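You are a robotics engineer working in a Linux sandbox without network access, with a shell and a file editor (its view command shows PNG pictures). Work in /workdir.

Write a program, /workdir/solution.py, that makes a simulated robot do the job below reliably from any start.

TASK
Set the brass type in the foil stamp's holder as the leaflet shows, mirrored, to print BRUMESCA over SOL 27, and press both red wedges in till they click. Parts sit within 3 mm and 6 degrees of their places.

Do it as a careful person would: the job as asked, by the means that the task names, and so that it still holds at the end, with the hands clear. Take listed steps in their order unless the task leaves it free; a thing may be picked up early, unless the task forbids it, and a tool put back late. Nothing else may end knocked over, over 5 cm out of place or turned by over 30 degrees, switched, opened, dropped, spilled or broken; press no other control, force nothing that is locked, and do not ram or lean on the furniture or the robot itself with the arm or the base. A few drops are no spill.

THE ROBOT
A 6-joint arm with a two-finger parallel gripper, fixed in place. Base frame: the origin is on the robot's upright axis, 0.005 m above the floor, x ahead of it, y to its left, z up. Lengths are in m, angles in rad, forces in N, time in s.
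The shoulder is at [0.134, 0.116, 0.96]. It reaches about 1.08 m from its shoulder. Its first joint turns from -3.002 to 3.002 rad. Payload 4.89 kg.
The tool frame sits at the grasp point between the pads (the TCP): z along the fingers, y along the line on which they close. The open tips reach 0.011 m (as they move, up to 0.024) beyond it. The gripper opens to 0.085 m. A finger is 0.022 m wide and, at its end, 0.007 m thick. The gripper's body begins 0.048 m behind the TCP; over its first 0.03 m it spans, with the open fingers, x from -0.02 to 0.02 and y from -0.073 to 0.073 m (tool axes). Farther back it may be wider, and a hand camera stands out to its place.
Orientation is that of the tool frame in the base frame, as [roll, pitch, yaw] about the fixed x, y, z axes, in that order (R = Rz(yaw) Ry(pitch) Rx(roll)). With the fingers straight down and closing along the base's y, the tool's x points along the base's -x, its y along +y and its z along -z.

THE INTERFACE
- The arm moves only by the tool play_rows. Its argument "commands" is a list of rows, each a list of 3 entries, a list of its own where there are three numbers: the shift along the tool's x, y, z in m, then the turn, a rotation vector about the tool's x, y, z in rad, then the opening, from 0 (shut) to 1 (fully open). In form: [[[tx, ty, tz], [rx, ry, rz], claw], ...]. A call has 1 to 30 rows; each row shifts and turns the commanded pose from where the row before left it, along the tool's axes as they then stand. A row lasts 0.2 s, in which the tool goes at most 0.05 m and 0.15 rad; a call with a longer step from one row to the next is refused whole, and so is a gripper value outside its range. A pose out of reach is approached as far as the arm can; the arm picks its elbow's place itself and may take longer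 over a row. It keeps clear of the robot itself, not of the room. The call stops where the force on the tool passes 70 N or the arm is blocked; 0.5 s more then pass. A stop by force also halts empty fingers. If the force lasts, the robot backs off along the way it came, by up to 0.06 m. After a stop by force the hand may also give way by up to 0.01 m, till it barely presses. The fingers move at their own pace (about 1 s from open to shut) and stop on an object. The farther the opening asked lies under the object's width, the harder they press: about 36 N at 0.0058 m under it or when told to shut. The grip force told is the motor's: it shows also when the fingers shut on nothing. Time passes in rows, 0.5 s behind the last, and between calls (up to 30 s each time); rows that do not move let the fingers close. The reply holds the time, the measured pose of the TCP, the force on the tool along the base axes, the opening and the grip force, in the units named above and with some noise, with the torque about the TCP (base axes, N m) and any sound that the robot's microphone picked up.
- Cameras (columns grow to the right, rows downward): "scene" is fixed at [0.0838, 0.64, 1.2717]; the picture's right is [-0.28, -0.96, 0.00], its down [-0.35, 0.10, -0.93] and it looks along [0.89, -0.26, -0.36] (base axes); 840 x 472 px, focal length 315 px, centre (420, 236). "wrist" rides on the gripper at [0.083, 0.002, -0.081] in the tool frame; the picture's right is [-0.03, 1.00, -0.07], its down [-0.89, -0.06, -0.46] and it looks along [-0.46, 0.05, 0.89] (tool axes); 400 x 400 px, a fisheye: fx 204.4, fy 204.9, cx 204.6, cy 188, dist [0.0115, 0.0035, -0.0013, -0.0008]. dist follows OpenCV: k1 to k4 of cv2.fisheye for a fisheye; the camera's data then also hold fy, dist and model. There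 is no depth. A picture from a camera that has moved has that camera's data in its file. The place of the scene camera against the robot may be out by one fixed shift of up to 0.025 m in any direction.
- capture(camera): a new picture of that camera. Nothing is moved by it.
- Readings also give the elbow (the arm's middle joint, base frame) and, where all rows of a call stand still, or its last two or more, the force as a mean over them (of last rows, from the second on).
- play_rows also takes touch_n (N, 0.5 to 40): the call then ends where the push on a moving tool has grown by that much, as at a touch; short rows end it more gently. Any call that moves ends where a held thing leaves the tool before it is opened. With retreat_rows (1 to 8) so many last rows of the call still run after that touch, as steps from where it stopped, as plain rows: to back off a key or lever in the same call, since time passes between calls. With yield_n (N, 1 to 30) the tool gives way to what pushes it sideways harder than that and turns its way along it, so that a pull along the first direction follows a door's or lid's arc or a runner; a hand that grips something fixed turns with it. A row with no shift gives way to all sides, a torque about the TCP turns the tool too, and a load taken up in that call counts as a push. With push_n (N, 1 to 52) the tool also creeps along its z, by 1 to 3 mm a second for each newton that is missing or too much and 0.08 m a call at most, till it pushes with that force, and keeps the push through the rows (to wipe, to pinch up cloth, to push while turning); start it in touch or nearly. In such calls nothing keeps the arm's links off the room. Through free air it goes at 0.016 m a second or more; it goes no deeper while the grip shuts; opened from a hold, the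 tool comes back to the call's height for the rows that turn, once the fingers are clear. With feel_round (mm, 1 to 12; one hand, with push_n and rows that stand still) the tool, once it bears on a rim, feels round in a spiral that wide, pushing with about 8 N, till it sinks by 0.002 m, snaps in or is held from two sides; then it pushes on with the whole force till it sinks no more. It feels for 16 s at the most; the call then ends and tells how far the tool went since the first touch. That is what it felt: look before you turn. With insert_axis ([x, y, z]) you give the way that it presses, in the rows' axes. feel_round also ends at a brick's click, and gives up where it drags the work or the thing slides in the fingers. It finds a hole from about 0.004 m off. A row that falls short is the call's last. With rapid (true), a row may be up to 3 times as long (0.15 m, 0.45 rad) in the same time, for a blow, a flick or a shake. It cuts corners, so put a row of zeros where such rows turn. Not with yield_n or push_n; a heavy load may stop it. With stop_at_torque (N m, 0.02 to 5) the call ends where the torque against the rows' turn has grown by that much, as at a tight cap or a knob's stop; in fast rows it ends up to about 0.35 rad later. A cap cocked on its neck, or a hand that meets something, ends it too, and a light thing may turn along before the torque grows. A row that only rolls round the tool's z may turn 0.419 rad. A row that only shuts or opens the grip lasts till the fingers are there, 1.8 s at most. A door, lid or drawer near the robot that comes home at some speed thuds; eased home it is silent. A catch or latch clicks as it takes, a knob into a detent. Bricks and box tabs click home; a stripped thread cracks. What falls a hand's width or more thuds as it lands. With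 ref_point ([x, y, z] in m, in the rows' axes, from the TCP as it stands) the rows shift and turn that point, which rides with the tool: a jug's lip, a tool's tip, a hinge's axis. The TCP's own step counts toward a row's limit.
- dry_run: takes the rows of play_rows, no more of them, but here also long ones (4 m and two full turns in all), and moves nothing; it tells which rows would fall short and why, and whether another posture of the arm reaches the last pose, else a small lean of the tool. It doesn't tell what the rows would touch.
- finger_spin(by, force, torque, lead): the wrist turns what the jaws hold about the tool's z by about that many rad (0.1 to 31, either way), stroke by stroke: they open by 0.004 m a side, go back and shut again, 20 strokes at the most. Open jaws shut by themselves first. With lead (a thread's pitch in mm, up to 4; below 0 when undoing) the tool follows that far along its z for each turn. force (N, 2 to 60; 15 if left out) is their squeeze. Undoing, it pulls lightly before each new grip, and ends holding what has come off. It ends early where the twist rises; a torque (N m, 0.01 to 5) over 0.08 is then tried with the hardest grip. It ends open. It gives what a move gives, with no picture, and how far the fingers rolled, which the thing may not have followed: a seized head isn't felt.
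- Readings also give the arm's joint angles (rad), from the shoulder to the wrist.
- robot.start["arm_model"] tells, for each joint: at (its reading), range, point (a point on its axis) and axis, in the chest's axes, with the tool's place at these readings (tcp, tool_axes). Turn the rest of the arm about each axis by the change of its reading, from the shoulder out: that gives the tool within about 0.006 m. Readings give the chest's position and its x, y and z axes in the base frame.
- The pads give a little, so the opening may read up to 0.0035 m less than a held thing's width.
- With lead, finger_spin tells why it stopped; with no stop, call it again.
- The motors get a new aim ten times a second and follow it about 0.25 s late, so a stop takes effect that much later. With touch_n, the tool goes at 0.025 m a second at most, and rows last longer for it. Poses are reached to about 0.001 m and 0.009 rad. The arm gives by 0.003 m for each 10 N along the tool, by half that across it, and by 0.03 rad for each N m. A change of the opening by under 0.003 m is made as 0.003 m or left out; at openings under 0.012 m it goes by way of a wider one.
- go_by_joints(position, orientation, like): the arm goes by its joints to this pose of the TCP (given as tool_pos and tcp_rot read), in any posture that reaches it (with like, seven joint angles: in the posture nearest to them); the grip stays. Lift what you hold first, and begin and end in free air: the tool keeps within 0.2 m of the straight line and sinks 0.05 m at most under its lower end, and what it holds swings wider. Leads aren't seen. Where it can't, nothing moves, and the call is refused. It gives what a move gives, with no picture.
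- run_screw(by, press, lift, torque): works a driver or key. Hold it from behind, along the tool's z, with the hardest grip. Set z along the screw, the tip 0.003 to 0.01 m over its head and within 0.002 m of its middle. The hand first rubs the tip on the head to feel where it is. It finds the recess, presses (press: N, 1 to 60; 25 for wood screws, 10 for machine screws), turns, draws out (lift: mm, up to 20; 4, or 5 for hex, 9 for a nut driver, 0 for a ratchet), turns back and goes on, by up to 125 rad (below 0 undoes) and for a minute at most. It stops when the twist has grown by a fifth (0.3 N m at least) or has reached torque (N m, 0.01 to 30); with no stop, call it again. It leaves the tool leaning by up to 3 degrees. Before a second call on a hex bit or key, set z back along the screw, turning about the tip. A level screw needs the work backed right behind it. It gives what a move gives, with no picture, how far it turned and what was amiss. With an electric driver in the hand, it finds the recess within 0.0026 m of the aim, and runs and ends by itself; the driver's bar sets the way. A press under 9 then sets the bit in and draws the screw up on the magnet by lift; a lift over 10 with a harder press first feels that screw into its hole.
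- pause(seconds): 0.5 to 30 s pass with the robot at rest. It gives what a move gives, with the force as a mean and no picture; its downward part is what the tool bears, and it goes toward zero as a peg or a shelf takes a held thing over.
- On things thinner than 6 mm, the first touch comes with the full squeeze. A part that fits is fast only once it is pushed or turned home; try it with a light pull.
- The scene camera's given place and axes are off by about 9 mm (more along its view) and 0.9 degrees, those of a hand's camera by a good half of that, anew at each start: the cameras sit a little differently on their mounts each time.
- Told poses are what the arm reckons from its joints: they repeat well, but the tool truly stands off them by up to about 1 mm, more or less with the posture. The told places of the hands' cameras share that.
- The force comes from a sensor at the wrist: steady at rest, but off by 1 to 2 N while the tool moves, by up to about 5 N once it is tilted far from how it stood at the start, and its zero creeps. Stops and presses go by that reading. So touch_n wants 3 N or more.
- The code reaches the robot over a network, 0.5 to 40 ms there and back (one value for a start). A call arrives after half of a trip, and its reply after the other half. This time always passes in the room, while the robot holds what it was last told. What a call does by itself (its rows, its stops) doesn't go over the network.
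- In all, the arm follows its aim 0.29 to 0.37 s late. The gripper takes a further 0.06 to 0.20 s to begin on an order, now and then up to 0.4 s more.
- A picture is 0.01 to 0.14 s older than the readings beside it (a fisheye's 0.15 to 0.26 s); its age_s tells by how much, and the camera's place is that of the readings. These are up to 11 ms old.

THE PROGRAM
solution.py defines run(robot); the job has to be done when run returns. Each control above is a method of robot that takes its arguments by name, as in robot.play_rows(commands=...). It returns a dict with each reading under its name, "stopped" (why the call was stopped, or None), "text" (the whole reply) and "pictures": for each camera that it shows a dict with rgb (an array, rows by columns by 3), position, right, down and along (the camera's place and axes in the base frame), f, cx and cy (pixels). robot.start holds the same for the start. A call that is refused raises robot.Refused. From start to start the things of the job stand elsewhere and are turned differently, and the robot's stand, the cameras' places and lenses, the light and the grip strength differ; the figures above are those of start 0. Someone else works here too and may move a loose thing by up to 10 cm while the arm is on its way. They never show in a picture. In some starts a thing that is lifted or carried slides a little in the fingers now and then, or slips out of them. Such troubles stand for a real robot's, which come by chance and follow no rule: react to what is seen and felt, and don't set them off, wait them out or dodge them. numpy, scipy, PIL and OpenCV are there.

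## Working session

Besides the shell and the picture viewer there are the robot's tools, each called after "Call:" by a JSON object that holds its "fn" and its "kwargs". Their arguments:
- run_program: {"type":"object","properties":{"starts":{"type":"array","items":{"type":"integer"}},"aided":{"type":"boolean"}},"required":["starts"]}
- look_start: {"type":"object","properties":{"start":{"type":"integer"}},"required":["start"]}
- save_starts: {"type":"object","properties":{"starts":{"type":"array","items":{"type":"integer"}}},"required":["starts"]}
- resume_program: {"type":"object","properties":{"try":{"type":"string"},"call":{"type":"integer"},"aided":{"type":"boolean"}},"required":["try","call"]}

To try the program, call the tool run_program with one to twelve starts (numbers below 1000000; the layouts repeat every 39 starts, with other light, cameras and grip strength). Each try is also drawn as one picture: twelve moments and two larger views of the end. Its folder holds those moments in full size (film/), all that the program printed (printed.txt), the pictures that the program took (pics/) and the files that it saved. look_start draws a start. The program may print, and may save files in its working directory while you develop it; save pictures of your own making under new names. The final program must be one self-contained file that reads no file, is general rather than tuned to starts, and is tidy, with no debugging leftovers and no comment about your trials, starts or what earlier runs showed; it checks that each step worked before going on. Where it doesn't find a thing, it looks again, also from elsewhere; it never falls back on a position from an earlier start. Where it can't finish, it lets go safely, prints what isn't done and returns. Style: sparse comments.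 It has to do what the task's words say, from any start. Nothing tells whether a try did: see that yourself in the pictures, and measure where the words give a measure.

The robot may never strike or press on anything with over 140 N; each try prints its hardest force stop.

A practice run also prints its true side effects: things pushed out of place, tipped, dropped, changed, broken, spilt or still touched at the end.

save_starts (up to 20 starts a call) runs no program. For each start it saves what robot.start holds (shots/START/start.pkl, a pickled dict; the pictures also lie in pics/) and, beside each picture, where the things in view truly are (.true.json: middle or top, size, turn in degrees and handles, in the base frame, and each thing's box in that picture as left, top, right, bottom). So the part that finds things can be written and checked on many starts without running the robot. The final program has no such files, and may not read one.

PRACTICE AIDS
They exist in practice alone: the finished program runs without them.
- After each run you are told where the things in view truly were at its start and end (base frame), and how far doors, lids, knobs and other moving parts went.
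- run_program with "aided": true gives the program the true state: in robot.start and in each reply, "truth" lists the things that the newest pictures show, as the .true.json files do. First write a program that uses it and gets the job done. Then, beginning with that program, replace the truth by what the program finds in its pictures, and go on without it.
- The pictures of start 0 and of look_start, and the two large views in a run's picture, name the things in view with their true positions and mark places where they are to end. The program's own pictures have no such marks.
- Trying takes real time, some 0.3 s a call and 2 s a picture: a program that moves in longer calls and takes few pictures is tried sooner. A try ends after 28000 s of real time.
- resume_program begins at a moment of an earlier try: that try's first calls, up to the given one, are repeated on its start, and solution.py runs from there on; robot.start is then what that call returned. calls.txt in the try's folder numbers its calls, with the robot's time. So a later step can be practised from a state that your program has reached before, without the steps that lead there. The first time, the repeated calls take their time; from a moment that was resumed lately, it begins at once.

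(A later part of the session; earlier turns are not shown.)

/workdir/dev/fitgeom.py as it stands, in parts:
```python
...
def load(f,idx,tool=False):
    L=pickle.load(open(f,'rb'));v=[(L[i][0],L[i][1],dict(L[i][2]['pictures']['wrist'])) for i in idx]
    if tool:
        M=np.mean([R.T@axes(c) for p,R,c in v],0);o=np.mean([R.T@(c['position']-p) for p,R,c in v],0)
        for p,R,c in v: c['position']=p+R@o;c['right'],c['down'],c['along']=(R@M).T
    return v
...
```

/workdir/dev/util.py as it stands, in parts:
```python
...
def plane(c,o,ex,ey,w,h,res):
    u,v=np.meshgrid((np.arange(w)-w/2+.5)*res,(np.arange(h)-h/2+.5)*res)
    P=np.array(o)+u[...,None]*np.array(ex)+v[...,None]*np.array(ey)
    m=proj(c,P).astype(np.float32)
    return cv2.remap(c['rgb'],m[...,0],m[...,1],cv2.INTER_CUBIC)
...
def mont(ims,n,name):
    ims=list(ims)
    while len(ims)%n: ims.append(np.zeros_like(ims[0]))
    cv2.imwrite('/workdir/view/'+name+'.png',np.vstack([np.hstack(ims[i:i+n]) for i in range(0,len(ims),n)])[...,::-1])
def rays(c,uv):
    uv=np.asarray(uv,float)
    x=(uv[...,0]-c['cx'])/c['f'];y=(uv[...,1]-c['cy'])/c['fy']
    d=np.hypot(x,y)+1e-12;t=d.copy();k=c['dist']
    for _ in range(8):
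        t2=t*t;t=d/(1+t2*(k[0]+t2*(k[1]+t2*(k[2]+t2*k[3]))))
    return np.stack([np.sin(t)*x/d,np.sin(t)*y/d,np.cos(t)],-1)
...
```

```bash
cd /workdir; cat > dev/find0.py <<'E'
import sys; sys.path.insert(0,'dev')
from util import *
import time
np.set_printoptions(suppress=True)
RES=0.003
def dog(g): return cv2.GaussianBlur(g,(0,0),1.0)-cv2.GaussianBlur(g,(0,0),4)
def templ(yaw):
    n=88;s=3
    u,v=np.meshgrid((np.arange(n*s)-n*s/2+.5)*RES/s,(np.arange(n*s)-n*s/2+.5)*RES/s)
    x=u*np.cos(yaw)+v*np.sin(yaw);y=-u*np.sin(yaw)+v*np.cos(yaw)
    box=lambda cx,cy,a,b:(abs(x-cx)<a)&(abs(y-cy)<b)
    t=np.ones_like(x);t[box(0,0,.1,.05)|box(0,0,.122,.011)]=0.35
    for cy,h in ((.027,.073),(-.027,.057)):
        t[box(0,cy,h+.005,.0155)]=.9;t[box(0,cy,h,.011)]=.35
    m=box(0,0,.118,.064).astype(np.float32)
    r=lambda a:cv2.resize(a.astype(np.float32),(n,n),interpolation=cv2.INTER_AREA)
    t=dog(r(t))*r(m)
    return t/np.linalg.norm(t),r(m)
TS=[(y,)+templ(y) for y in np.radians(np.arange(0,180,4))]
out={}
for i in range(39):
    s=pickle.load(open(f'shots/{i}/start.pkl','rb'));o=[]
    for k in ('scene','wrist'):
        c=s['pictures'][k]
        g=dog(plane(c,[0.55,0.15,0.755],[1,0,0],[0,1,0],320,540,RES).astype(np.float32).mean(2))
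        best=(0,)
        for y,t,m in TS:
            r=cv2.filter2D(g,-1,t)/np.sqrt(cv2.filter2D(g*g+9,-1,m))
            _,v,_,l=cv2.minMaxLoc(r)
            if v>best[0]: best=(v,0.55+(l[0]-160)*RES,0.15+(l[1]-270)*RES,np.degrees(y))
        o.append(best)
    t=json.load(open(f'shots/{i}/pics/000_scene.true.json'))['things']
    c=np.array([x['centre'] for x in t])
    b=max(o);y=np.radians(b[3]);ex=np.array([np.cos(y),np.sin(y)]);ey=np.array([-ex[1],ex[0]])
    if ey@(np.array(b[1:3])-[.06,0])<0: ex,ey=-ex,-ey
    q=(c[:,:2]-b[1:3])@np.array([ex,ey]).T
    out[i]=(b[1],b[2],np.arctan2(ex[1],ex[0]))
    print(i,'%.2f %.2f'%(o[0][0],o[1][0]),'rel',q.min(0).round(2),q.max(0).round(2),'base',((np.array([.06,0])-b[1:3])@np.array([ex,ey]).T).round(2))
E
time python3 dev/find0.py
```

```text
0 0.56 0.40 rel [-0.33 -0.19] [0.36 0.21] base [-0.37 -0.7 ]
1 0.49 0.44 rel [-0.39 -0.17] [0.32 0.16] base [-0.36 -0.65]
2 0.53 0.49 rel [-0.34 -0.15] [0.32 0.1 ] base [-0.39 -0.56]
3 0.43 0.40 rel [ 0.64 -1.09] [ 1.19 -0.63] base [ 0.74 -0.15]
4 0.37 0.36 rel [-0.54  0.1 ] [0.13 0.37] base [-0.44 -0.28]
5 0.36 0.65 rel [-0.31 -0.18] [0.3  0.16] base [-0.31 -0.62]
6 0.45 0.38 rel [-1.21 -1.17] [-0.72 -0.55] base [-1.22 -0.11]
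7 0.39 0.42 rel [-0.34 -0.79] [-0.05 -0.17] base [-0.78 -0.18]
8 0.43 0.45 rel [-1.55  0.41] [-1.02  0.86] base [-0.91 -0.01]
9 0.56 0.43 rel [-0.38 -0.17] [0.32 0.12] base [-0.35 -0.62]
10 0.38 0.36 rel [-0.5  -1.04] [ 0.08 -0.78] base [ 0.09 -0.23]
11 0.54 0.40 rel [-0.36 -0.15] [0.34 0.08] base [-0.27 -0.64]
12 0.46 0.38 rel [ 0.76 -0.86] [ 1.22 -0.47] base [ 0.85 -0.04]
13 0.38 0.37 rel [-0.27  0.39] [0.31 0.76] base [ 0.02 -0.18]
14 0.39 0.42 rel [-0.33 -0.88] [-0.08 -0.17] base [-0.75 -0.22]
15 0.37 0.40 rel [ 0.71 -0.83] [ 1.38 -0.36] base [ 0.89 -0.01]
16 0.63 0.39 rel [-0.24 -0.16] [0.32 0.17] base [-0.3  -0.59]
17 0.48 0.37 rel [-0.36 -0.2 ] [0.28 0.07] base [-0.35 -0.75]
18 0.72 0.42 rel [-0.38 -0.17] [0.37 0.14] base [-0.38 -0.65]
19 0.59 0.38 rel [-0.34 -0.18] [0.32 0.08] base [-0.18 -0.63]
20 0.49 0.39 rel [-0.38 -0.2 ] [0.26 0.06] base [-0.29 -0.74]
21 0.49 0.39 rel [-0.36 -0.14] [0.33 0.11] base [-0.36 -0.65]
22 0.46 0.41 rel [-0.31 -0.19] [0.28 0.11] base [-0.28 -0.62]
23 0.54 0.37 rel [-0.35 -0.13] [0.34 0.07] base [-0.33 -0.68]
24 0.55 0.50 rel [-0.32 -0.15] [0.34 0.05] base [-0.24 -0.58]
25 0.39 0.38 rel [-0.17  0.14] [0.45 0.53] base [-0.   -0.38]
26 0.37 0.46 rel [-0.46 -0.35] [0.14 0.02] base [-0.46 -0.77]
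27 0.38 0.38 rel [-0.21 -0.8 ] [ 0.1  -0.16] base [-0.75 -0.24]
28 0.43 0.41 rel [ 0.05 -1.06] [ 0.77 -0.76] base [ 0.56 -0.31]
29 0.54 0.37 rel [-0.37 -0.2 ] [0.3  0.08] base [-0.38 -0.68]
30 0.66 0.46 rel [-0.34 -0.19] [0.32 0.11] base [-0.42 -0.68]
31 0.40 0.40 rel [-0.57 -0.22] [-0.03  0.1 ] base [-1.01 -0.36]
32 0.43 0.45 rel [-0.34 -0.15] [0.3  0.11] base [-0.36 -0.67]
33 0.44 0.36 rel [0.01 0.38] [0.72 0.77] base [-0.01 -0.1 ]
34 0.38 0.39 rel [-0.51 -0.36] [ 0.19 -0.07] base [-0.52 -0.84]
35 0.39 0.40 rel [ 0.37 -0.75] [ 1.   -0.51] base [ 0.84 -0.06]
36 0.40 0.37 rel [ 0.17 -0.04] [0.93 0.21] base [ 0.81 -0.48]
37 0.41 0.37 rel [-0.03 -0.7 ] [ 0.42 -0.18] base [ 0.76 -0.09]
38 0.44 0.38 rel [-0.36 -0.15] [0.36 0.18] base [-0.21 -0.63]
real	0m49.490s
user	0m48.928s
sys	0m0.608s
```

```bash
cd /workdir; cat > dev/p1_arm.py <<'E'
UP = np.array([0.0, 0.0, 1.0])
FULL_OPEN = 0.085


class Trouble(Exception):
    pass


def turn(axis, angle):
    return Rotation.from_rotvec(np.eye(3)[axis] * angle).as_matrix()


def spin(vector):
    return Rotation.from_rotvec(vector).as_matrix()


def rotvec(R):
    return Rotation.from_matrix(R).as_rotvec()


def wrap(angle):
    return (angle + np.pi) % (2 * np.pi) - np.pi


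def heading(v):
    return np.arctan2(v[1], v[0])


def pointing(yaw, lean=0.0):
    """Fingers down, the camera's side towards yaw; a positive lean raises the camera."""
    return turn(2, yaw) @ np.diag([1.0, -1.0, -1.0]) @ turn(1, lean)


def tip_reach(opening):
    return np.interp(opening, [0, 0.02, 0.04, 0.06, 0.085], [0.0236, 0.0232, 0.0215, 0.018, 0.011])


class Arm:
    """Keeps the commanded pose (aim) beside the measured one and turns goals into rows."""

    def __init__(self, robot):
        self.robot = robot
        start = robot.start
        model = start["arm_model"]
        point, axis = np.array(model["point"]), np.array(model["axis"])
        self.shoulder = np.array(start["chest position"]) + point[0]
        self.offset = (point[6] - point[0]) @ axis[1]
        self.span = sum(norm(np.cross(point[b] - point[a], axis[1])) for a, b in ((1, 3), (3, 4)))
        self.wrist_link = abs((point[6] - point[4]) @ axis[5])
        self.hand_link = abs((np.array(model["tcp"]) - point[5]) @ axis[6])
        self.read(start)
        self.opening = min(self.width, FULL_OPEN)
        self.aim_p, self.aim_R = self.p, self.R

    def read(self, reply):
        self.reply = reply
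        self.p = np.array(reply["tool_pos"])
        self.R = Rotation.from_euler("xyz", reply["tcp_rot"]).as_matrix()
        self.force = np.array(reply["force"])
        self.width = reply["grip_width"]

    def posture(self, p, R):
        """Base turn, the wrist's distance out, TCP height, and the three wrist angles."""
        c = p - self.hand_link * R[:, 2] - self.shoulder
        out = np.sqrt(max(c[0] ** 2 + c[1] ** 2 - self.offset ** 2, 1e-6))
        base = heading(c) - np.arctan2(self.offset, out)
        pitch, side, roll = Rotation.from_matrix(turn(2, -base) @ R @ np.diag([-1.0, 1.0, -1.0])).as_euler("YXZ")
        return np.array([base, out - self.wrist_link * np.cos(pitch), p[2], pitch, side, roll])

    def pose(self, posture):
        base, out, height, pitch, side, roll = posture
        R = turn(2, base) @ Rotation.from_euler("YXZ", [pitch, side, roll]).as_matrix() @ np.diag([-1.0, 1.0, -1.0])
        p = self.shoulder + turn(2, base) @ [out + self.wrist_link * np.cos(pitch), self.offset, 0]
        p = p + self.hand_link * R[:, 2]
        return np.array([p[0], p[1], height]), R

    def reaches(self, p, R):
        _, out, _, pitch, side, roll = self.posture(p, R)
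        rise = p[2] - self.hand_link * R[2, 2] + self.wrist_link * np.sin(pitch) - self.shoulder[2]
        return 0.16 < np.hypot(out, rise) < self.span - 0.005 and abs(roll) < 2.95 and abs(side) < 1.25

    def path(self, goal, start=None, step=0.04):
        a = self.posture(*(start or (self.aim_p, self.aim_R)))
        b = self.posture(*goal)
        probe = [self.pose(a + (b - a) * t) for t in np.linspace(0, 1, 7)]
        rows = 6 * max(max(norm(q[0] - p[0]) / step, norm(rotvec(p[1].T @ q[1])) / 0.135)
                       for p, q in zip(probe, probe[1:]))
        n = max(1, int(np.ceil(rows - 1e-6)))
        return [self.pose(a + (b - a) * (i + 1) / n) for i in range(n)]

    def play(self, poses, **options):
        """Follows the poses; True if the call was stopped on the way."""
        for first in range(0, len(poses), 30):
            chain = [(self.aim_p, self.aim_R)] + poses[first:first + 30]
            rows = [[(Ra.T @ (pb - pa)).tolist(), rotvec(Ra.T @ Rb).tolist(), float(self.opening / FULL_OPEN)]
                    for (pa, Ra), (pb, Rb) in zip(chain, chain[1:])]
            self.read(self.robot.play_rows(commands=rows, **options))
            self.aim_p, self.aim_R = chain[-1]
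            if self.reply["stopped"]:
                self.aim_p, self.aim_R = self.stop_pose(chain)
                return True
        return False

    def stop_pose(self, chain):
        if "row's line" not in self.reply["stopped"]:
            return self.p, self.R
        options = []
        for (pa, Ra), (pb, Rb) in zip(chain, chain[1:]):
            t = np.clip((self.p - pa) @ (pb - pa) / (norm(pb - pa) ** 2 + 1e-12), 0, 1)
            options.append((pa + t * (pb - pa), Ra @ spin(t * rotvec(Ra.T @ Rb))))
        return min(options, key=lambda o: norm(o[0] - self.p) + 0.1 * norm(rotvec(o[1].T @ self.R)))

    def go(self, p, R=None, step=0.04, rest=0, **options):
        goal = (np.array(p, float), self.aim_R if R is None else R)
        return self.play(self.path(goal, step=step) + [goal] * rest, **options)

    def shift(self, by, **options):
        return self.go(self.aim_p + by, **options)

    def grip(self, opening, rest=0):
        self.opening = opening
        self.play([(self.aim_p, self.aim_R)] * (1 + rest))
E
cat > dev/p2_cam.py <<'E'
class Camera:
    """The hand camera's lens and its place in the tool frame."""

    def __init__(self, picture, p, R):
        self.f = np.array([picture["f"], picture["fy"]])
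        self.centre = np.array([picture["cx"], picture["cy"]])
        self.dist = np.array(picture["dist"])
        axes = np.column_stack([picture["right"], picture["down"], picture["along"]])
        self.told = R.T @ (picture["position"] - p), spin(rotvec(R.T @ axes))
        self.correct(np.zeros(6))
        rows, columns = picture["rgb"].shape[:2]
        xy = (np.dstack(np.meshgrid(np.arange(columns), np.arange(rows))) - self.centre) / self.f
        radius = norm(xy, axis=2) + 1e-9
        angle = radius
        for _ in range(8):
            angle = radius / self.stretch(np.minimum(angle, 1.3))
        self.rays = np.dstack([xy * (np.sin(angle) / radius)[..., None], np.cos(angle)])
        lit = cv2.medianBlur(picture["rgb"].max(axis=2), 5) > 30
        self.field = angle < np.percentile(angle[lit], 99.5) - 0.02

    def correct(self, error):
        self.error = error
        self.place, self.axes = self.told[0] + error[:3], spin(error[3:]) @ self.told[1]

    def stretch(self, angle):
        return 1 + angle ** 2 * np.polyval(self.dist[::-1], angle ** 2)

    def pixels(self, tool_points):
        q = (tool_points - self.place) @ self.axes
        radius = np.hypot(q[..., 0], q[..., 1]) + 1e-12
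        angle = np.minimum(np.arctan2(radius, q[..., 2]), 1.6)
        return self.centre + self.f * q[..., :2] * (angle * self.stretch(angle) / radius)[..., None]

    def clear_of_hand(self, opening, margin):
        d = self.rays @ self.axes.T
        clear = self.field.copy()
        tip = tip_reach(opening)
        for x in (0.0115, 0.0, -0.0115, 0.02):
            q = self.place + d * ((x - self.place[0]) / np.minimum(d[..., 0], -1e-6))[..., None]
            y, z = abs(q[..., 1]) - opening / 2, q[..., 2]
            if x < 0.02:
                clear &= ~((z < tip + margin) & (y > -margin) & (y < 0.008 + 0.18 * (tip - z) + margin))
            clear &= ~((z < tip - 0.034 + margin) & (y > -margin)) & (z > -0.03)
        return clear


class View:
    def __init__(self, camera, rgb, p, R, opening):
        self.camera, self.p, self.R, self.opening = camera, p, R, opening
        self.rgb = rgb.astype(np.float32)
        self.grey = self.rgb.mean(axis=2)
        self.clear = camera.clear_of_hand(opening, 0.0012 if camera.error.any() else 0.007)

    @property
    def eye(self):
        return self.p + self.R @ self.camera.place

    def pixels(self, points):
        return self.camera.pixels((points - self.p) @ self.R)

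    def sample(self, image, points):
        """The image's values at a grid of points, and which of them are in view."""
        uv = self.pixels(points).astype(np.float32)
        seen = cv2.remap(self.clear.astype(np.uint8), uv, None, cv2.INTER_NEAREST) > 0
        return cv2.remap(image, uv, None, cv2.INTER_CUBIC), seen

    def on_level(self, column, row, height):
        d = self.camera.rays[row, column] @ (self.R @ self.camera.axes).T
        return self.eye + d * ((height - self.eye[2]) / np.minimum(d[..., 2], -1e-3))[..., None]


def grid(centre, axes, columns, rows, pitch):
    u, v = np.meshgrid((np.arange(columns) - (columns - 1) / 2) * pitch, (np.arange(rows) - (rows - 1) / 2) * pitch)
    return centre + u[..., None] * axes[:, 0] + v[..., None] * axes[:, 1]


def blur(image, sigma):
    return cv2.GaussianBlur(image.astype(np.float32), (0, 0), sigma)


def solve(residual, x, scale, prior=None, rounds=3):
    """Gauss-Newton with Cauchy weights; prior is (mean, weight) for each unknown."""
    x = np.array(x, float)
    mean, weight = prior or (x, np.full(len(x), 1e-2))
    hold = np.diag(np.square(weight))
    for _ in range(rounds):
        r = residual(x)
        J = np.column_stack([(residual(x + e) - r) / 1e-5 for e in np.eye(len(x)) * 1e-5])
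        dx = np.zeros(len(x))
        for _ in range(6):
            Jw = J.T / (1 + ((r + J @ dx) / scale) ** 2)
            dx = -np.linalg.solve(Jw @ J + hold, Jw @ r + hold @ (x - mean))
        x = x + dx
    return x


def find_edges(view, image, points, along, towards, reach, contrast):
    """For each model point, the nearby pixel where the image rises most in the given direction."""
    uv = view.pixels(points)
    t = view.pixels(points + along * 1e-4) - uv
    n = np.column_stack([t[:, 1], -t[:, 0]]) / (norm(t, axis=1)[:, None] + 1e-12)
    n *= np.sign(np.sum(n * (view.pixels(points + towards * 1e-4) - uv), axis=1))[:, None]
    steps = np.arange(-reach - 0.75, reach + 0.76, 0.25)
    line = (uv[:, None] + n[:, None] * steps[:, None]).astype(np.float32)
    profile = map_coordinates(image, [line[..., 1], line[..., 0]], order=3)
    rise = profile[:, 4:] - profile[:, :-4]
    i, k = np.arange(len(uv)), rise[:, 1:-1].argmax(axis=1) + 1
    a, b, c = rise[i, k - 1], rise[i, k], rise[i, k + 1]
    offset = steps[k + 2] + 0.25 * np.clip(0.5 * (a - c) / np.minimum(a - 2 * b + c, -1e-9), -1, 1)
    seen = cv2.remap(view.clear.astype(np.uint8), line, None, cv2.INTER_NEAREST).all(axis=1)
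    return uv + n * offset[:, None], n, seen & (b > contrast) & (b >= a) & (b >= c), seen
E
cat > dev/p3_holder.py <<'E'
# The holder's frame: on the bench under its middle, x away from the wedges, y towards the long channel.
PLATE = (0.0998, 0.0498, 0.012)
EAR = (0.1216, 0.011, 0.0043)
RAIL_TOP, RAIL_INNER, RAIL_OUTER, END_RAIL = 0.021, 0.0115, 0.0155, 0.0054
CHANNELS = ((0.027, 0.0733), (-0.027, 0.057))
MARK = (0.0085, 0.006, 0.008)


def holder_points(pose, points):
    return pose[:3] + np.asarray(points) @ turn(2, pose[3]).T


def holder_edges(eye):
    """Points on the edges seen from eye: place, direction, the lighter side, and kind (plate, rail, red mark)."""
    edges = []

    def add(axis, lighter, at, low, high, z, kind):
        n = max(3, int((high - low) / 0.004))
        e = np.zeros((n, 10))
        e[:, axis], e[:, 1 - axis], e[:, 2] = at, np.linspace(low, high, n), z
        e[:, 4 - axis], e[:, 6 + axis], e[:, 9] = 1, lighter, kind
        edges.append(e)

    for s in (-1, 1):
        def outside(axis, at, z):
            return s * (eye[axis] - at) / (eye[2] - z)

        if outside(0, s * PLATE[0], PLATE[2]) < 0.03:
            add(0, s, s * PLATE[0], -0.045, -0.02, PLATE[2], 0)
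            add(0, s, s * PLATE[0], 0.02, 0.045, PLATE[2], 0)
        if -0.6 < outside(1, s * PLATE[1], PLATE[2]) < 0.03:
            add(1, s, s * PLATE[1], -0.094, 0.094, PLATE[2], 0)
        if outside(0, s * EAR[0], EAR[2]) < 0.03:
            add(0, s, s * EAR[0], -0.008, 0.008, EAR[2], 0)
        for y, half in CHANNELS:
            if s * y < 0 or -0.6 < outside(1, y + s * RAIL_OUTER, RAIL_TOP) < 0.3:
                add(1, -s, y + s * RAIL_OUTER, -half, half, RAIL_TOP, 1)
            if outside(1, y + s * RAIL_INNER, RAIL_TOP) < 0.8:
                add(1, s, y + s * RAIL_INNER, 0.003 - half, half - 0.003, RAIL_TOP, 1)
            add(0, -s, s * (half + END_RAIL), y - 0.012, y + 0.012, RAIL_TOP, 1)
            if outside(0, s * half, RAIL_TOP) < 0.8:
                add(0, s, s * half, y - 0.008, y + 0.008, RAIL_TOP, 1)
            mark = MARK[0] - half
            if abs(eye[1] - y) < 0.7 * eye[2] and (s > 0 or eye[0] > mark):
                add(0, -s, mark + s * MARK[1], y - 0.004, y + 0.004, PLATE[2], 2)
    return np.vstack(edges)


def band(image, pitch):
    return blur(image, 1.0) - blur(image, 0.012 / pitch)


def holder_pattern(yaw, pitch):
    n = int(0.132 / pitch) * 2 + 1
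    q = grid(np.zeros(3), turn(2, -yaw), 3 * n, 3 * n, pitch / 3)

    def box(y, a, b):
        return (abs(q[..., 0]) < a) & (abs(q[..., 1] - y) < b)

    def shrink(image):
        return cv2.resize(image.astype(np.float32), (n, n), interpolation=cv2.INTER_AREA)

    shade = np.where(box(0, *PLATE[:2]) | box(0, *EAR[:2]), 0.35, 1.0)
    for y, half in CHANNELS:
        shade[box(y, half + END_RAIL, RAIL_OUTER) & ~box(y, half, RAIL_INNER)] = 0.9
    area = shrink(box(0, 0.118, 0.064))
    pattern = band(shrink(shade), pitch) * area
    return pattern / norm(pattern), area


def match_holder(view, centre, size, yaws, pitch):
    """The best match of the holder's look within a square of the bench: score and pose."""
    n = int(size / pitch)
    points = grid(centre + 0.018 * UP, np.eye(3), n, n, pitch)
    image, seen = view.sample(view.grey, points)
    weight = seen.astype(np.float32)
    fill = blur(image * weight, 5) / (blur(weight, 5) + 1e-4)
    image = band(np.where(seen, image, fill), pitch) * weight
    best = (-1.0, None)
    for yaw in yaws:
        pattern, area = holder_pattern(yaw, pitch)
        score = cv2.filter2D(image, -1, pattern) / np.sqrt(cv2.filter2D(image * image + 9, -1, area))
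        _, top, _, (u, v) = cv2.minMaxLoc(score)
        if top > best[0]:
            best = top, np.array([*points[v, u, :2], centre[2], yaw])
    return best


def trace_holder(view, pose, reach):
    R = turn(2, pose[3])
    edges = holder_edges((view.eye - pose[:3]) @ R)
    parts, in_view = [], 0
    for image, e in ((view.grey, edges[edges[:, 9] < 2]), (view.rgb[..., 0] - view.rgb[..., 1], edges[edges[:, 9] == 2])):
        if len(e):
            uv, n, found, seen = find_edges(view, blur(image, 0.7), holder_points(pose, e[:, :3]),
                                            e[:, 3:6] @ R.T, e[:, 6:9] @ R.T, reach, 5)
            parts.append(np.column_stack([e[:, :3], uv, n, e[:, 9]])[found])
            in_view += seen.sum()
    return np.vstack(parts), in_view


def edge_errors(view, pose, trace):
    return np.sum((view.pixels(holder_points(pose, trace[:, :3])) - trace[:, 3:5]) * trace[:, 5:7], axis=1)


def fit_holder(view, pose, reaches=(4, 3, 2), firm=(1, 1, 30, 1)):
    """The holder's pose from one view, and the share of its edges that agree."""
    prior = (pose, np.array(firm, float))
    for reach in reaches:
        trace, in_view = trace_holder(view, pose, reach)
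        pose = solve(lambda x: edge_errors(view, x, trace), pose, reach / 4, prior)
    return pose, np.sum(abs(edge_errors(view, pose, trace)) < 0.8) / max(in_view, 60)


def calibrate(views, poses, height):
    """Fits the camera's mounting error and the holder's pose to several views of the holder."""
    camera = views[0].camera
    x = np.concatenate([camera.error, poses[0], [0, 0]])
    x[8] = height
    mean = np.concatenate([np.zeros(6), x[6:]])
    weight = np.array([200] * 3 + [100] * 3 + [1, 1, 3e4, 1, 1, 1], float)

    def residual(x):
        camera.correct(x[:6])
        spread = np.array([x[10], x[11], 0])
        return np.concatenate([edge_errors(v, x[6:10], t) + spread[t[:, 7].astype(int)] for v, t in zip(views, traces)])

    for reach, scale in ((2, 10), (3, 1), (2, 0.4)):
        traces = [trace_holder(v, pose, reach)[0] for v, pose in zip(views, poses)]
        x = solve(residual, x, scale, (mean, weight))
        misfit = np.median(abs(residual(x)))
        poses = [x[6:10]] * len(views)
    return x[6:10], misfit
E
cat > dev/p0_head.py <<'E'
"""Sets the brass type BRUMESCA / SOL 27 in the foil stamp's holder and locks both lines with their wedges."""
import cv2
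import numpy as np
from numpy.linalg import norm
from scipy.ndimage import map_coordinates
from scipy.spatial.transform import Rotation
E
cat > dev/collect.py <<'E'
import pickle, time
def run(robot):
    arm = Arm(robot)
    print(arm.offset, arm.span, arm.wrist_link, arm.hand_link)
    cam = Camera(robot.start['pictures']['wrist'], arm.p, arm.R)
    log = [('start', arm.p, arm.R, arm.width, robot.start['pictures']['wrist'], robot.start.get('truth'))]
    def see(tag, p, R):
        arm.go(p, R, rest=1)
        print(tag, np.round((arm.p - arm.aim_p) * 1000, 1), np.round(rotvec(arm.R @ arm.aim_R.T) * 1000, 1), arm.reply['stopped'], arm.reply['joint angles'][6], round(arm.posture(arm.p, arm.R)[5], 3))
        r = robot.capture(camera='wrist')
        log.append((tag, arm.p, arm.R, arm.width, r['pictures']['wrist'], r.get('truth')))
        return View(cam, r['pictures']['wrist']['rgb'], arm.p, arm.R, arm.width)
    def polar(az, r, z):
        return np.array([arm.shoulder[0] + r * np.cos(az), arm.shoulder[1] + r * np.sin(az), z])
    try:
        az0 = heading(arm.p - arm.shoulder)
        found = []
        for d in (0, 0.5, -0.5):
            az = az0 + d
            v = see('survey', polar(az, 0.6, 1.0), pointing(az + np.pi))
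            s, pose = match_holder(v, polar(az, 0.72, 0.74), 0.8, np.radians(np.arange(0, 180, 4)), 0.003)
            pose2, q = fit_holder(v, pose)
            print('  score', round(s, 2), pose.round(3), pose2.round(3), round(q, 2), 'daz', round(heading(pose[:3] - arm.shoulder) - az, 2))
            found.append((s, tuple(pose2)))
        s, pose = max(found); pose = np.array(pose)
        az = heading(pose[:3] - arm.shoulder)
        v = see('survey', polar(az, 0.6, 0.95), pointing(az + np.pi))
        s, pose = match_holder(v, pose[:3] * [1, 1, 0] + 0.74 * UP, 0.36, pose[3] + np.radians(np.arange(-8, 9, 2)), 0.002)
        pose, q = fit_holder(v, pose)
        print('  verify', round(s, 2), pose.round(4), round(q, 2))
        if s < 0.5: return
        if np.sin(az - pose[3]) < 0: pose[3] -= np.pi
        Y = pose[3] - np.pi / 2
        views, poses = [], []
        for yaw, h in ((0, 0.13), (-1.57, 0.10), (-0.8, 0.08), (1.57, 0.10), (0.8, 0.08), (0, 0.07)):
            R = pointing(Y + yaw)
            v = see('calib', pose[:3] + h * UP - 0.02 * R[:, 0], R)
            s, p1 = match_holder(v, pose[:3], 0.3, [pose[3]], 0.0015)
            p1, q = fit_holder(v, p1, (6, 4, 3, 2))
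            print('  cal', round(s, 2), p1.round(4), round(q, 2))
            views.append(v); poses.append(p1)
            if len(views) == 1: pose = p1
        pose, mis = calibrate(views, poses, np.median([p[2] for p in poses]))
        print('calib', pose.round(4), round(mis, 2), cam.error.round(4))
        arm.opening = 0.0
        arm.go(holder_points(pose, [0.081, -0.027, 0.065]), pointing(Y), rest=4)
        arm.shift(-0.045 * UP, step=0.0015, touch_n=4)
        T = arm.p[2] - tip_reach(0) - PLATE[2]
        print('touch', T, arm.force, 'true', min(t['foot_top_z'][0] for t in robot.start['truth'] if 'slug' in t['name']))
        arm.shift(0.05 * UP)
        arm.opening = FULL_OPEN
        pose, mis = calibrate(views, [pose] * len(views), T)
        print('calib', pose.round(4), round(mis, 2), cam.error.round(4))
        log.append(('result', pose, cam.error))
        for x in (-0.25, 0.0, 0.22):
            p = holder_points(pose, [x, -0.03, 0.17])
            while not arm.reaches(p, pointing(Y)): p[:2] -= (p - arm.shoulder)[:2] * 0.01
            see('over', p, pointing(Y))
        things = {}
        for l in log:
            if l[0] != 'result':
                for t in l[5]:
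                    if 'slug' in t['name'] or 'wedge' in t['name']: things[t['name'], tuple(t['centre'])] = t
        things = sorted(things.values(), key=lambda t: -(np.array(t['centre']) @ turn(2, pose[3])[:, 0]))
        for t in things:
            R = pointing(Y)
            p = np.array([*t['centre'][:2], T + 0.055]) - 0.025 * R[:, 0]
            q = (p - pose[:3]) @ turn(2, pose[3])
            q[1] = min(q[1], 0.09); p = holder_points(pose, q)
            while not arm.reaches(p, R): p[:2] -= (p - arm.shoulder)[:2] * 0.01
            see('close', p, R)
    finally:
        pickle.dump(log, open('log.pkl', 'wb'))
E
cat > dev/build.sh <<'E'
#!/bin/bash
cd /workdir
python3 - "$@" <<'P'
import sys,glob
parts=sorted(glob.glob('dev/p[0-9]*.py'))
txt=[open(p).read().rstrip('\n') for p in parts]
lib=txt[0]+'\n\n'+'\n\n\n'.join(txt[1:])+'\n'
open('dev/lib.py','w').write(lib)
open('solution.py','w').write(lib+''.join('\n\n'+open(p).read() for p in sys.argv[1:]))
P
python3 -m py_compile solution.py
E
chmod +x dev/build.sh; dev/build.sh dev/collect.py
```

```text
(no output)
```

Call:
{"fn": "run_program", "kwargs": {"starts": [9], "aided": true}}

```text
start 9: the program ran to its end; ended at 12 s after 8 calls; force stops 0; side effects: none; picture: runs/006_start9/film.png
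truly, at the start (base frame, m): letter b slug middle [0.58, 0.474, 0.75], turned 4.0 degrees; letter r slug middle [0.111, 0.575, 0.75], turned 24.0 degrees; letter u slug middle [0.479, 0.485, 0.75], turned 114.0 degrees; letter m slug middle [0.17, 0.732, 0.75], turned -8.0 degrees; letter e slug middle [0.614, 0.441, 0.75], turned 166.0 degrees; letter s slug middle [0.518, 0.386, 0.75], turned 91.0 degrees; letter c slug middle [0.273, 0.614, 0.75], turned 69.0 degrees; letter a slug middle [0.514, 0.444, 0.75], turned 104.0 degrees; letter s slug middle [0.796, 0.417, 0.75], turned 127.0 degrees; letter o slug middle [0.491, 0.662, 0.75], turned 83.0 degrees; letter l slug middle [0.443, 0.448, 0.75], turned -19.0 degrees; blank slug middle [0.368, 0.522, 0.747], turned -15.0 degrees; figure two slug middle [0.69, 0.404, 0.75], turned 105.0 degrees; figure seven slug middle [0.656, 0.436, 0.75], turned -97.0 degrees; locking wedge middle [0.359, 0.444, 0.746], turned 46.0 degrees; letter p slug middle [0.26, 0.528, 0.75], turned 74.0 degrees
truly, at the end (base frame, m): letter b slug middle [0.58, 0.474, 0.75], turned 4.0 degrees; letter r slug middle [0.111, 0.575, 0.75], turned 24.0 degrees; letter u slug middle [0.479, 0.485, 0.75], turned 114.0 degrees; letter m slug middle [0.17, 0.732, 0.75], turned -8.0 degrees; letter e slug middle [0.614, 0.441, 0.75], turned 166.0 degrees; letter s slug middle [0.518, 0.386, 0.75], turned 91.0 degrees; letter c slug middle [0.273, 0.614, 0.75], turned 69.0 degrees; letter a slug middle [0.514, 0.444, 0.75], turned 104.0 degrees; letter s slug middle [0.796, 0.417, 0.75], turned 127.0 degrees; letter o slug middle [0.491, 0.662, 0.75], turned 83.0 degrees; letter l slug middle [0.443, 0.448, 0.75], turned -19.0 degrees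; blank slug middle [0.368, 0.522, 0.747], turned -15.0 degrees; figure two slug middle [0.69, 0.404, 0.75], turned 105.0 degrees; figure seven slug middle [0.656, 0.436, 0.75], turned -97.0 degrees; locking wedge middle [0.359, 0.444, 0.746], turned 46.0 degrees; letter p slug middle [0.26, 0.528, 0.75], turned 74.0 degrees
0.13401092999999997 0.8170026152887492 0.10006957999999998 0.24197832
survey [ 0.  -0.4  0.1] [ 4.7  3.6 -1.2] None -0.225 0.227
  score 0.4 [0.643 0.278 0.74  3.002] [0.756 0.235 0.656 3.015] 0.2 daz -0.55
survey [0.1 0.3 0. ] [-0.3 -3.6 -5.2] None -0.22 0.219
  score 0.53 [0.473 0.56  0.74  3.072] [0.483 0.561 0.728 3.023] 0.8 daz -0.56
survey [ 0.5 -0.5  0.2] [-2.4  1.  -2.2] None -0.223 0.223
  score 0.35 [0.677 0.262 0.74  3.002] [0.669 0.261 0.748 3.022] 0.23 daz -0.09
survey [ 0.1 -0.   0.1] [-2.6 -0.1 -0.2] None -0.225 0.224
  verify 0.31 [0.5052 0.6145 0.7294 3.0182] 0.55
```

```bash
cd /workdir; cat > dev/ld.py <<'E'
import sys,glob,pickle; sys.path.insert(0,'/workdir/dev')
from lib import *
from util import mont
np.set_printoptions(suppress=True,linewidth=200,legacy='1.25')
def load(run,cal=True):
    L=pickle.load(open(glob.glob(f'/workdir/runs/{run}*/log.pkl')[0],'rb'))
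    cam=Camera(L[0][4],L[0][1],L[0][2]);pose=None
    for l in L:
        if l[0]=='result':
            pose=l[1]
            if cal: cam.correct(l[2])
    V=[]
    for l in L:
        if l[0]!='result':
            v=View(cam,l[4]['rgb'],l[1],l[2],l[3]);v.tag=l[0];v.truth=l[5];v.pic=l[4];V.append(v)
    return V,pose
def u8(a): return np.clip(a,0,255).astype(np.uint8)
E
cat > /tmp/a.py <<'E'
from ld import *
V,_=load('006')
ims=[u8(v.rgb*np.where(v.clear[...,None],1,[.5,.5,1.])+np.where(v.clear[...,None],0,[0,0,50])) for v in V[1:]]
ims+=[u8(v.sample(v.rgb,grid(np.array([0.48,0.56,0.75]),np.eye(3),400,400,0.002))[0]) for v in V[1:]]
mont(ims,4,'a')
E
PYTHONPATH=dev python3 /tmp/a.py
```

```text
Traceback (most recent call last):
  File "/tmp/a.py", line 1, in <module>
    from ld import *
  File "/workdir/dev/ld.py", line 2, in <module>
    from lib import *
  File "/workdir/dev/lib.py", line 2, in <module>
    import cv2
ModuleNotFoundError: No module named 'cv2'
```

View /workdir/view/a.png

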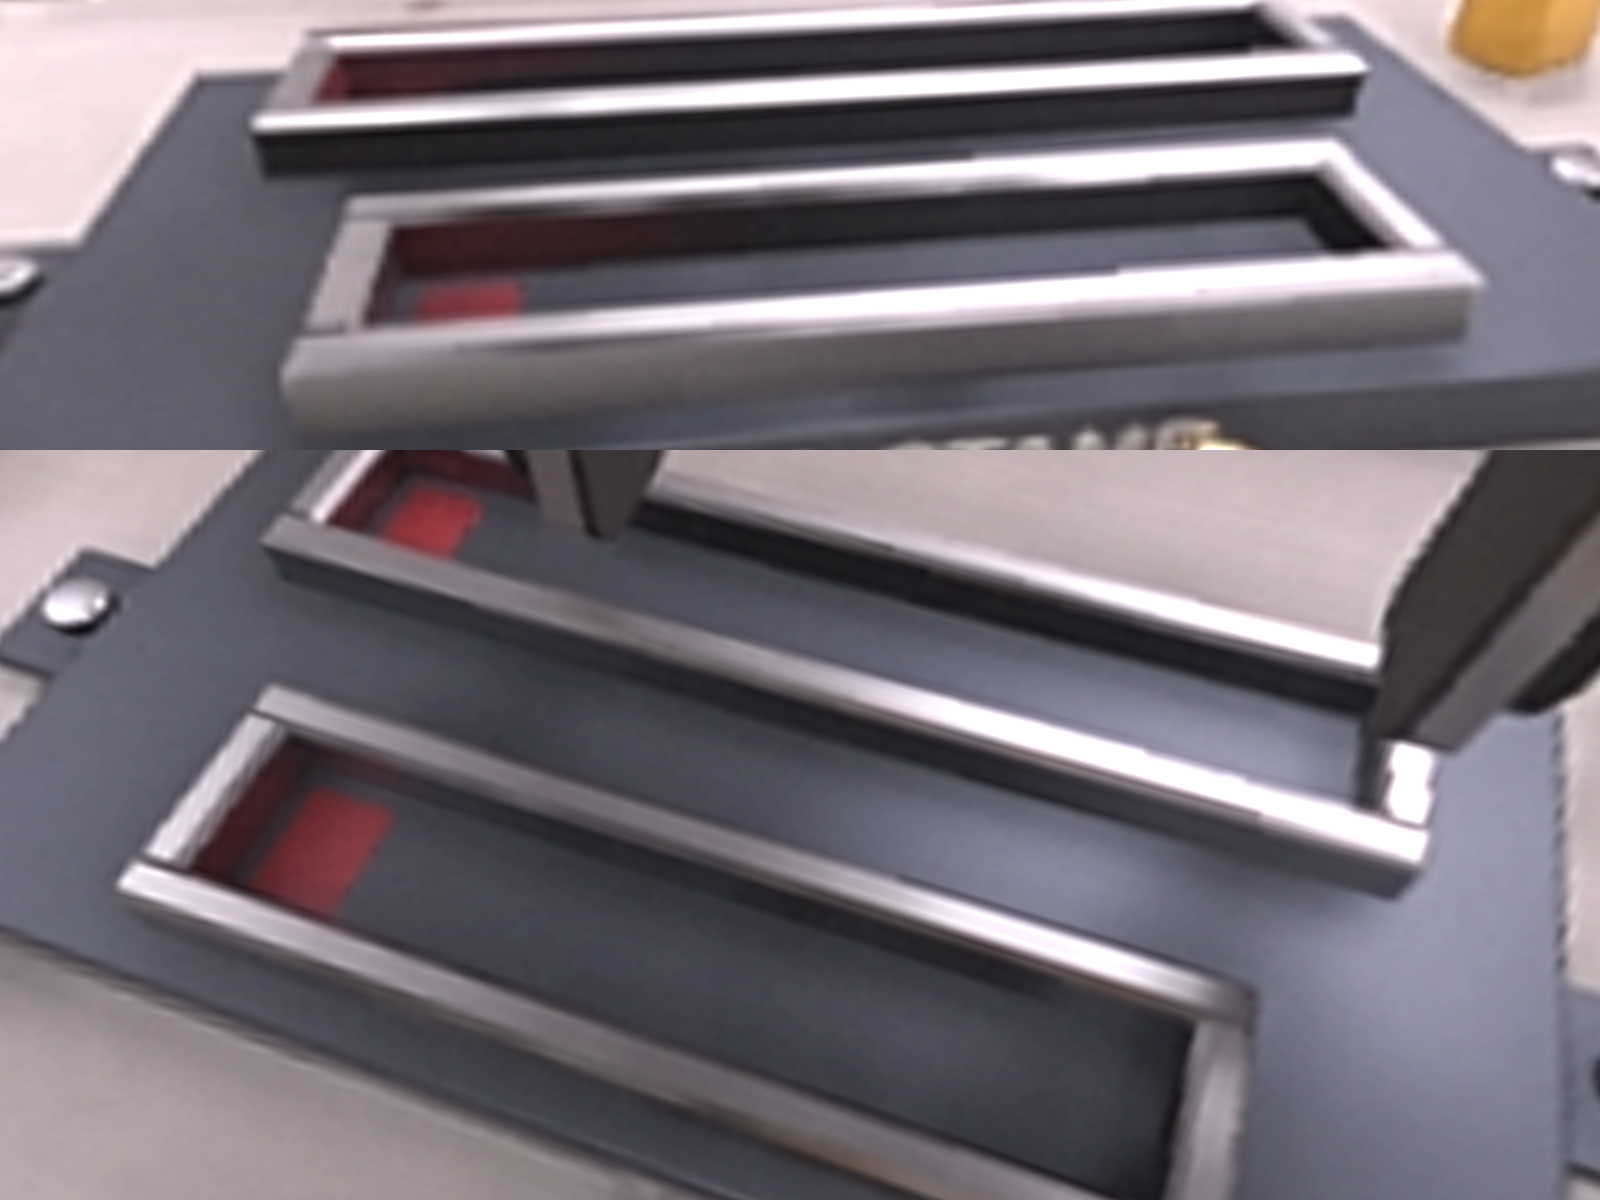

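```bash
cd /workdir; cat > py <<'E'
#!/bin/bash
PYTHONPATH=/workdir/dev:$PYTHONPATH OMP_NUM_THREADS=1 OPENBLAS_NUM_THREADS=1 python3 "$@"
E
chmod +x py; ./py /tmp/a.py
```

```text
(no output)
```

View /workdir/view/a.png

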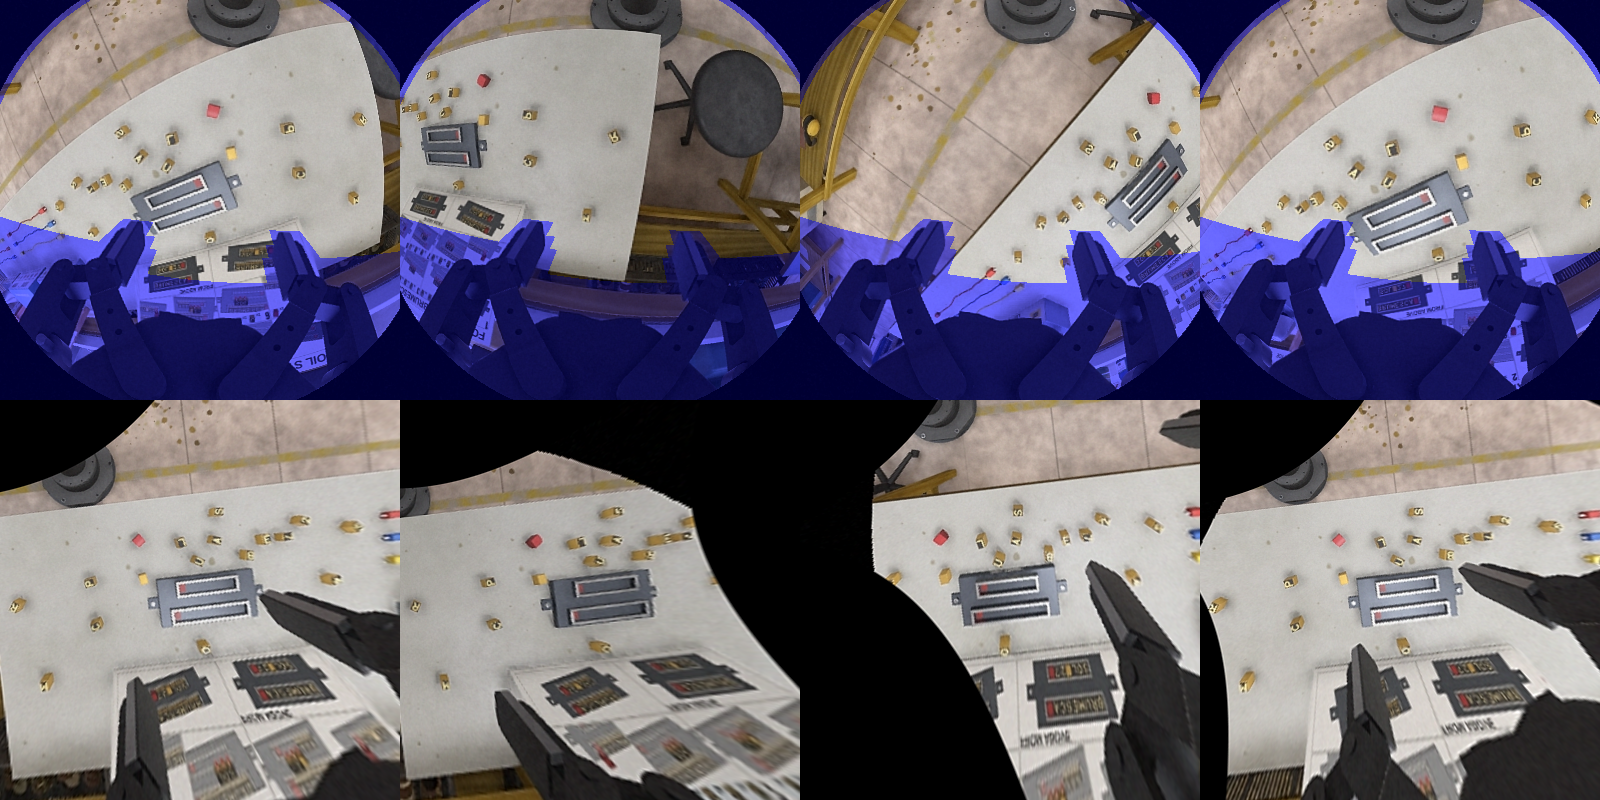

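```bash
cd /workdir; cat > /tmp/a.py <<'E'
from ld import *
V,_=load('006')
v=V[4]
pose,q=fit_holder(v,np.array([0.483,0.561,0.738,3.023]));print(pose,q)
pitch=0.002
pat,area=holder_pattern(pose[3],pitch);n=len(pat)
im=v.sample(v.grey,grid(pose[:3]+0.018*UP,np.eye(3),n,n,pitch))[0]
b=band(im,pitch)
print((b*pat).sum()/np.sqrt((b*b*area).sum()))
mont([cv2.resize(u8(np.dstack([x]*3)),None,fx=3,fy=3) for x in (im,b*2+128,pat*4000+128)],3,'a')
E
./py /tmp/a.py
```

```text
[0.48320963 0.56335651 0.72710428 3.02113989] 0.6948529411764706
0.08476455
```

View /workdir/view/a.png

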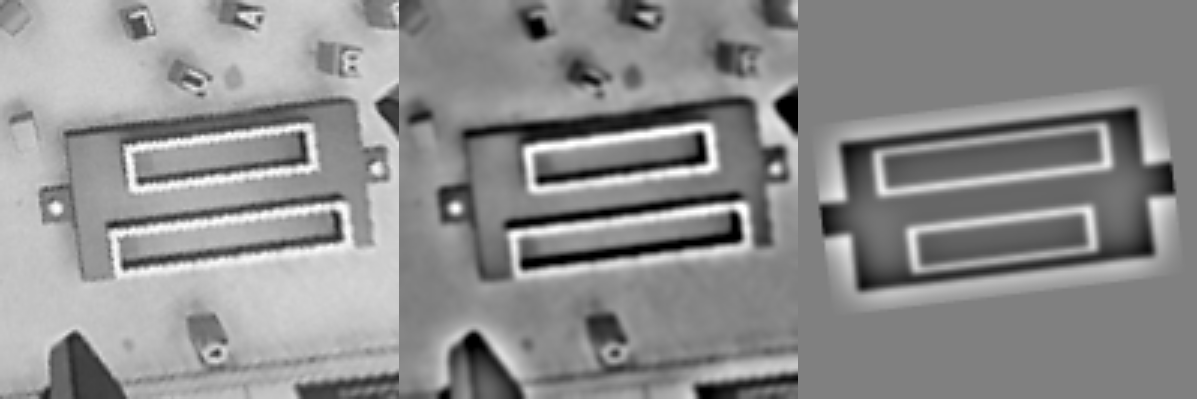

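```bash
cd /workdir; python3 - <<'E'
p='dev/p3_holder.py';s=open(p).read()
a=s.index('def holder_pattern');b=s.index('def trace_holder')
s=s[:a]+'''def holder_pattern(yaw, pitch, eye):
    n = int(0.132 / pitch) * 2 + 1
    rim = grid(RAIL_TOP * UP, turn(2, -yaw), 3 * n, 3 * n, pitch / 3)
    eye = turn(2, -yaw) @ eye

    def box(y, a, b, z):
        q = eye + (rim - eye) * (eye[2] - z) / (eye[2] - RAIL_TOP)
        return (abs(q[..., 0]) < a) & (abs(q[..., 1] - y) < b)

    def shrink(image):
        return cv2.resize(image.astype(np.float32), (n, n), interpolation=cv2.INTER_AREA)

    shade = np.where(box(0, *PLATE) | box(0, *PLATE[:2], 0) | box(0, *EAR), 0.4, 1.0)
    for y, half in CHANNELS:
        shade[box(y, half + END_RAIL, RAIL_OUTER, RAIL_TOP) & ~box(y, half, RAIL_INNER, RAIL_TOP)] = 1.05
    area = shrink(box(0, 0.118, 0.064, 0.008))
    pattern = band(shrink(shade), pitch) * area
    return pattern / norm(pattern), area


def match_holder(view, centre, size, yaws, pitch):
    """The best match of the holder's look within a square of the bench: score and pose."""
    n = int(size / pitch)
    points = grid(centre + RAIL_TOP * UP, np.eye(3), n, n, pitch)
    image, seen = view.sample(view.grey, points)
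    weight = seen.astype(np.float32)
    fill = blur(image * weight, 5) / (blur(weight, 5) + 1e-4)
    image = band(np.where(seen, image, fill), pitch) * weight
    best = (-1.0, None)
    for yaw in yaws:
        pattern, area = holder_pattern(yaw, pitch, view.eye - centre)
        score = cv2.filter2D(image, -1, pattern) / np.sqrt(cv2.filter2D(image * image + 9, -1, area))
        _, top, _, (u, v) = cv2.minMaxLoc(score)
        if top > best[0]:
            best = top, np.array([*points[v, u, :2], centre[2], yaw])
    return best


'''+s[b:]
open(p,'w').write(s)
p='dev/p2_cam.py';s=open(p).read()
a=s.index('    def clear_of_hand');b=s.index('class View')
s=s[:a]+'''    def clear_of_hand(self, opening, margin):
        d = self.rays @ self.axes.T
        clear = self.field.copy()
        tip = tip_reach(opening)
        for x in np.linspace(-0.0115, 0.0115, 7):
            q = self.place + d * ((x - self.place[0]) / np.minimum(d[..., 0], -1e-6))[..., None]
            y, back = abs(q[..., 1]) - opening / 2, tip + margin - q[..., 2]
            clear &= ~((back > 0) & (y > -margin) & (y < 0.008 + 0.15 * back + margin))
        return clear & ~((back > 0.034) & (y > -margin - 0.6 * (back - 0.034))) & (q[..., 2] > margin - 0.046)


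'''+s[b:]
open(p,'w').write(s)
p='dev/collect.py';s=open(p).read()
s=s.replace("np.radians(np.arange(0, 180, 4)), 0.003","az + np.radians(np.arange(-150, 20, 4)), 0.003").replace("        if np.sin(az - pose[3]) < 0: pose[3] -= np.pi\n","")
open(p,'w').write(s)
E
dev/build.sh dev/collect.py; cat > /tmp/a.py <<'E'
from ld import *
import time
V,_=load('006')
for v in V:
    az=heading(v.p-[.06,0,0]);t=time.time()
    s,p=match_holder(v,np.array([.06+.72*np.cos(az),.72*np.sin(az),.74]),0.8,az + np.radians(np.arange(-150, 20, 4)), 0.003)
    print(s,p,fit_holder(v,p),time.time()-t)
E
./py /tmp/a.py
```

```text
0.5605424642562866 [ 0.4895359   0.56041047  0.74       -0.08709391] (array([ 0.49880565,  0.56329271,  0.72698447, -0.11544958]), 1.0) 0.7905259132385254
0.6950457096099854 [ 0.49279031  0.55724524  0.74       -0.1573284 ] (array([ 0.49947511,  0.56059353,  0.72824798, -0.12254614]), 0.871875) 0.7670488357543945
0.5455856323242188 [ 0.46707028  0.56342902  0.74       -0.14567798] (array([ 0.49877967,  0.55890235,  0.72776137, -0.1208948 ]), 0.9745042492917847) 0.8134636878967285
0.43254029750823975 [ 0.50350083  0.54973739  0.74       -0.09965116] (array([ 0.49816952,  0.5597517 ,  0.72976834, -0.117266  ]), 0.8787878787878788) 0.8775768280029297
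0.6601948142051697 [ 0.49493865  0.5554182   0.74       -0.15730891] (array([ 0.49920224,  0.56086589,  0.72800365, -0.12386296]), 0.9959016393442623) 0.9007718563079834
```

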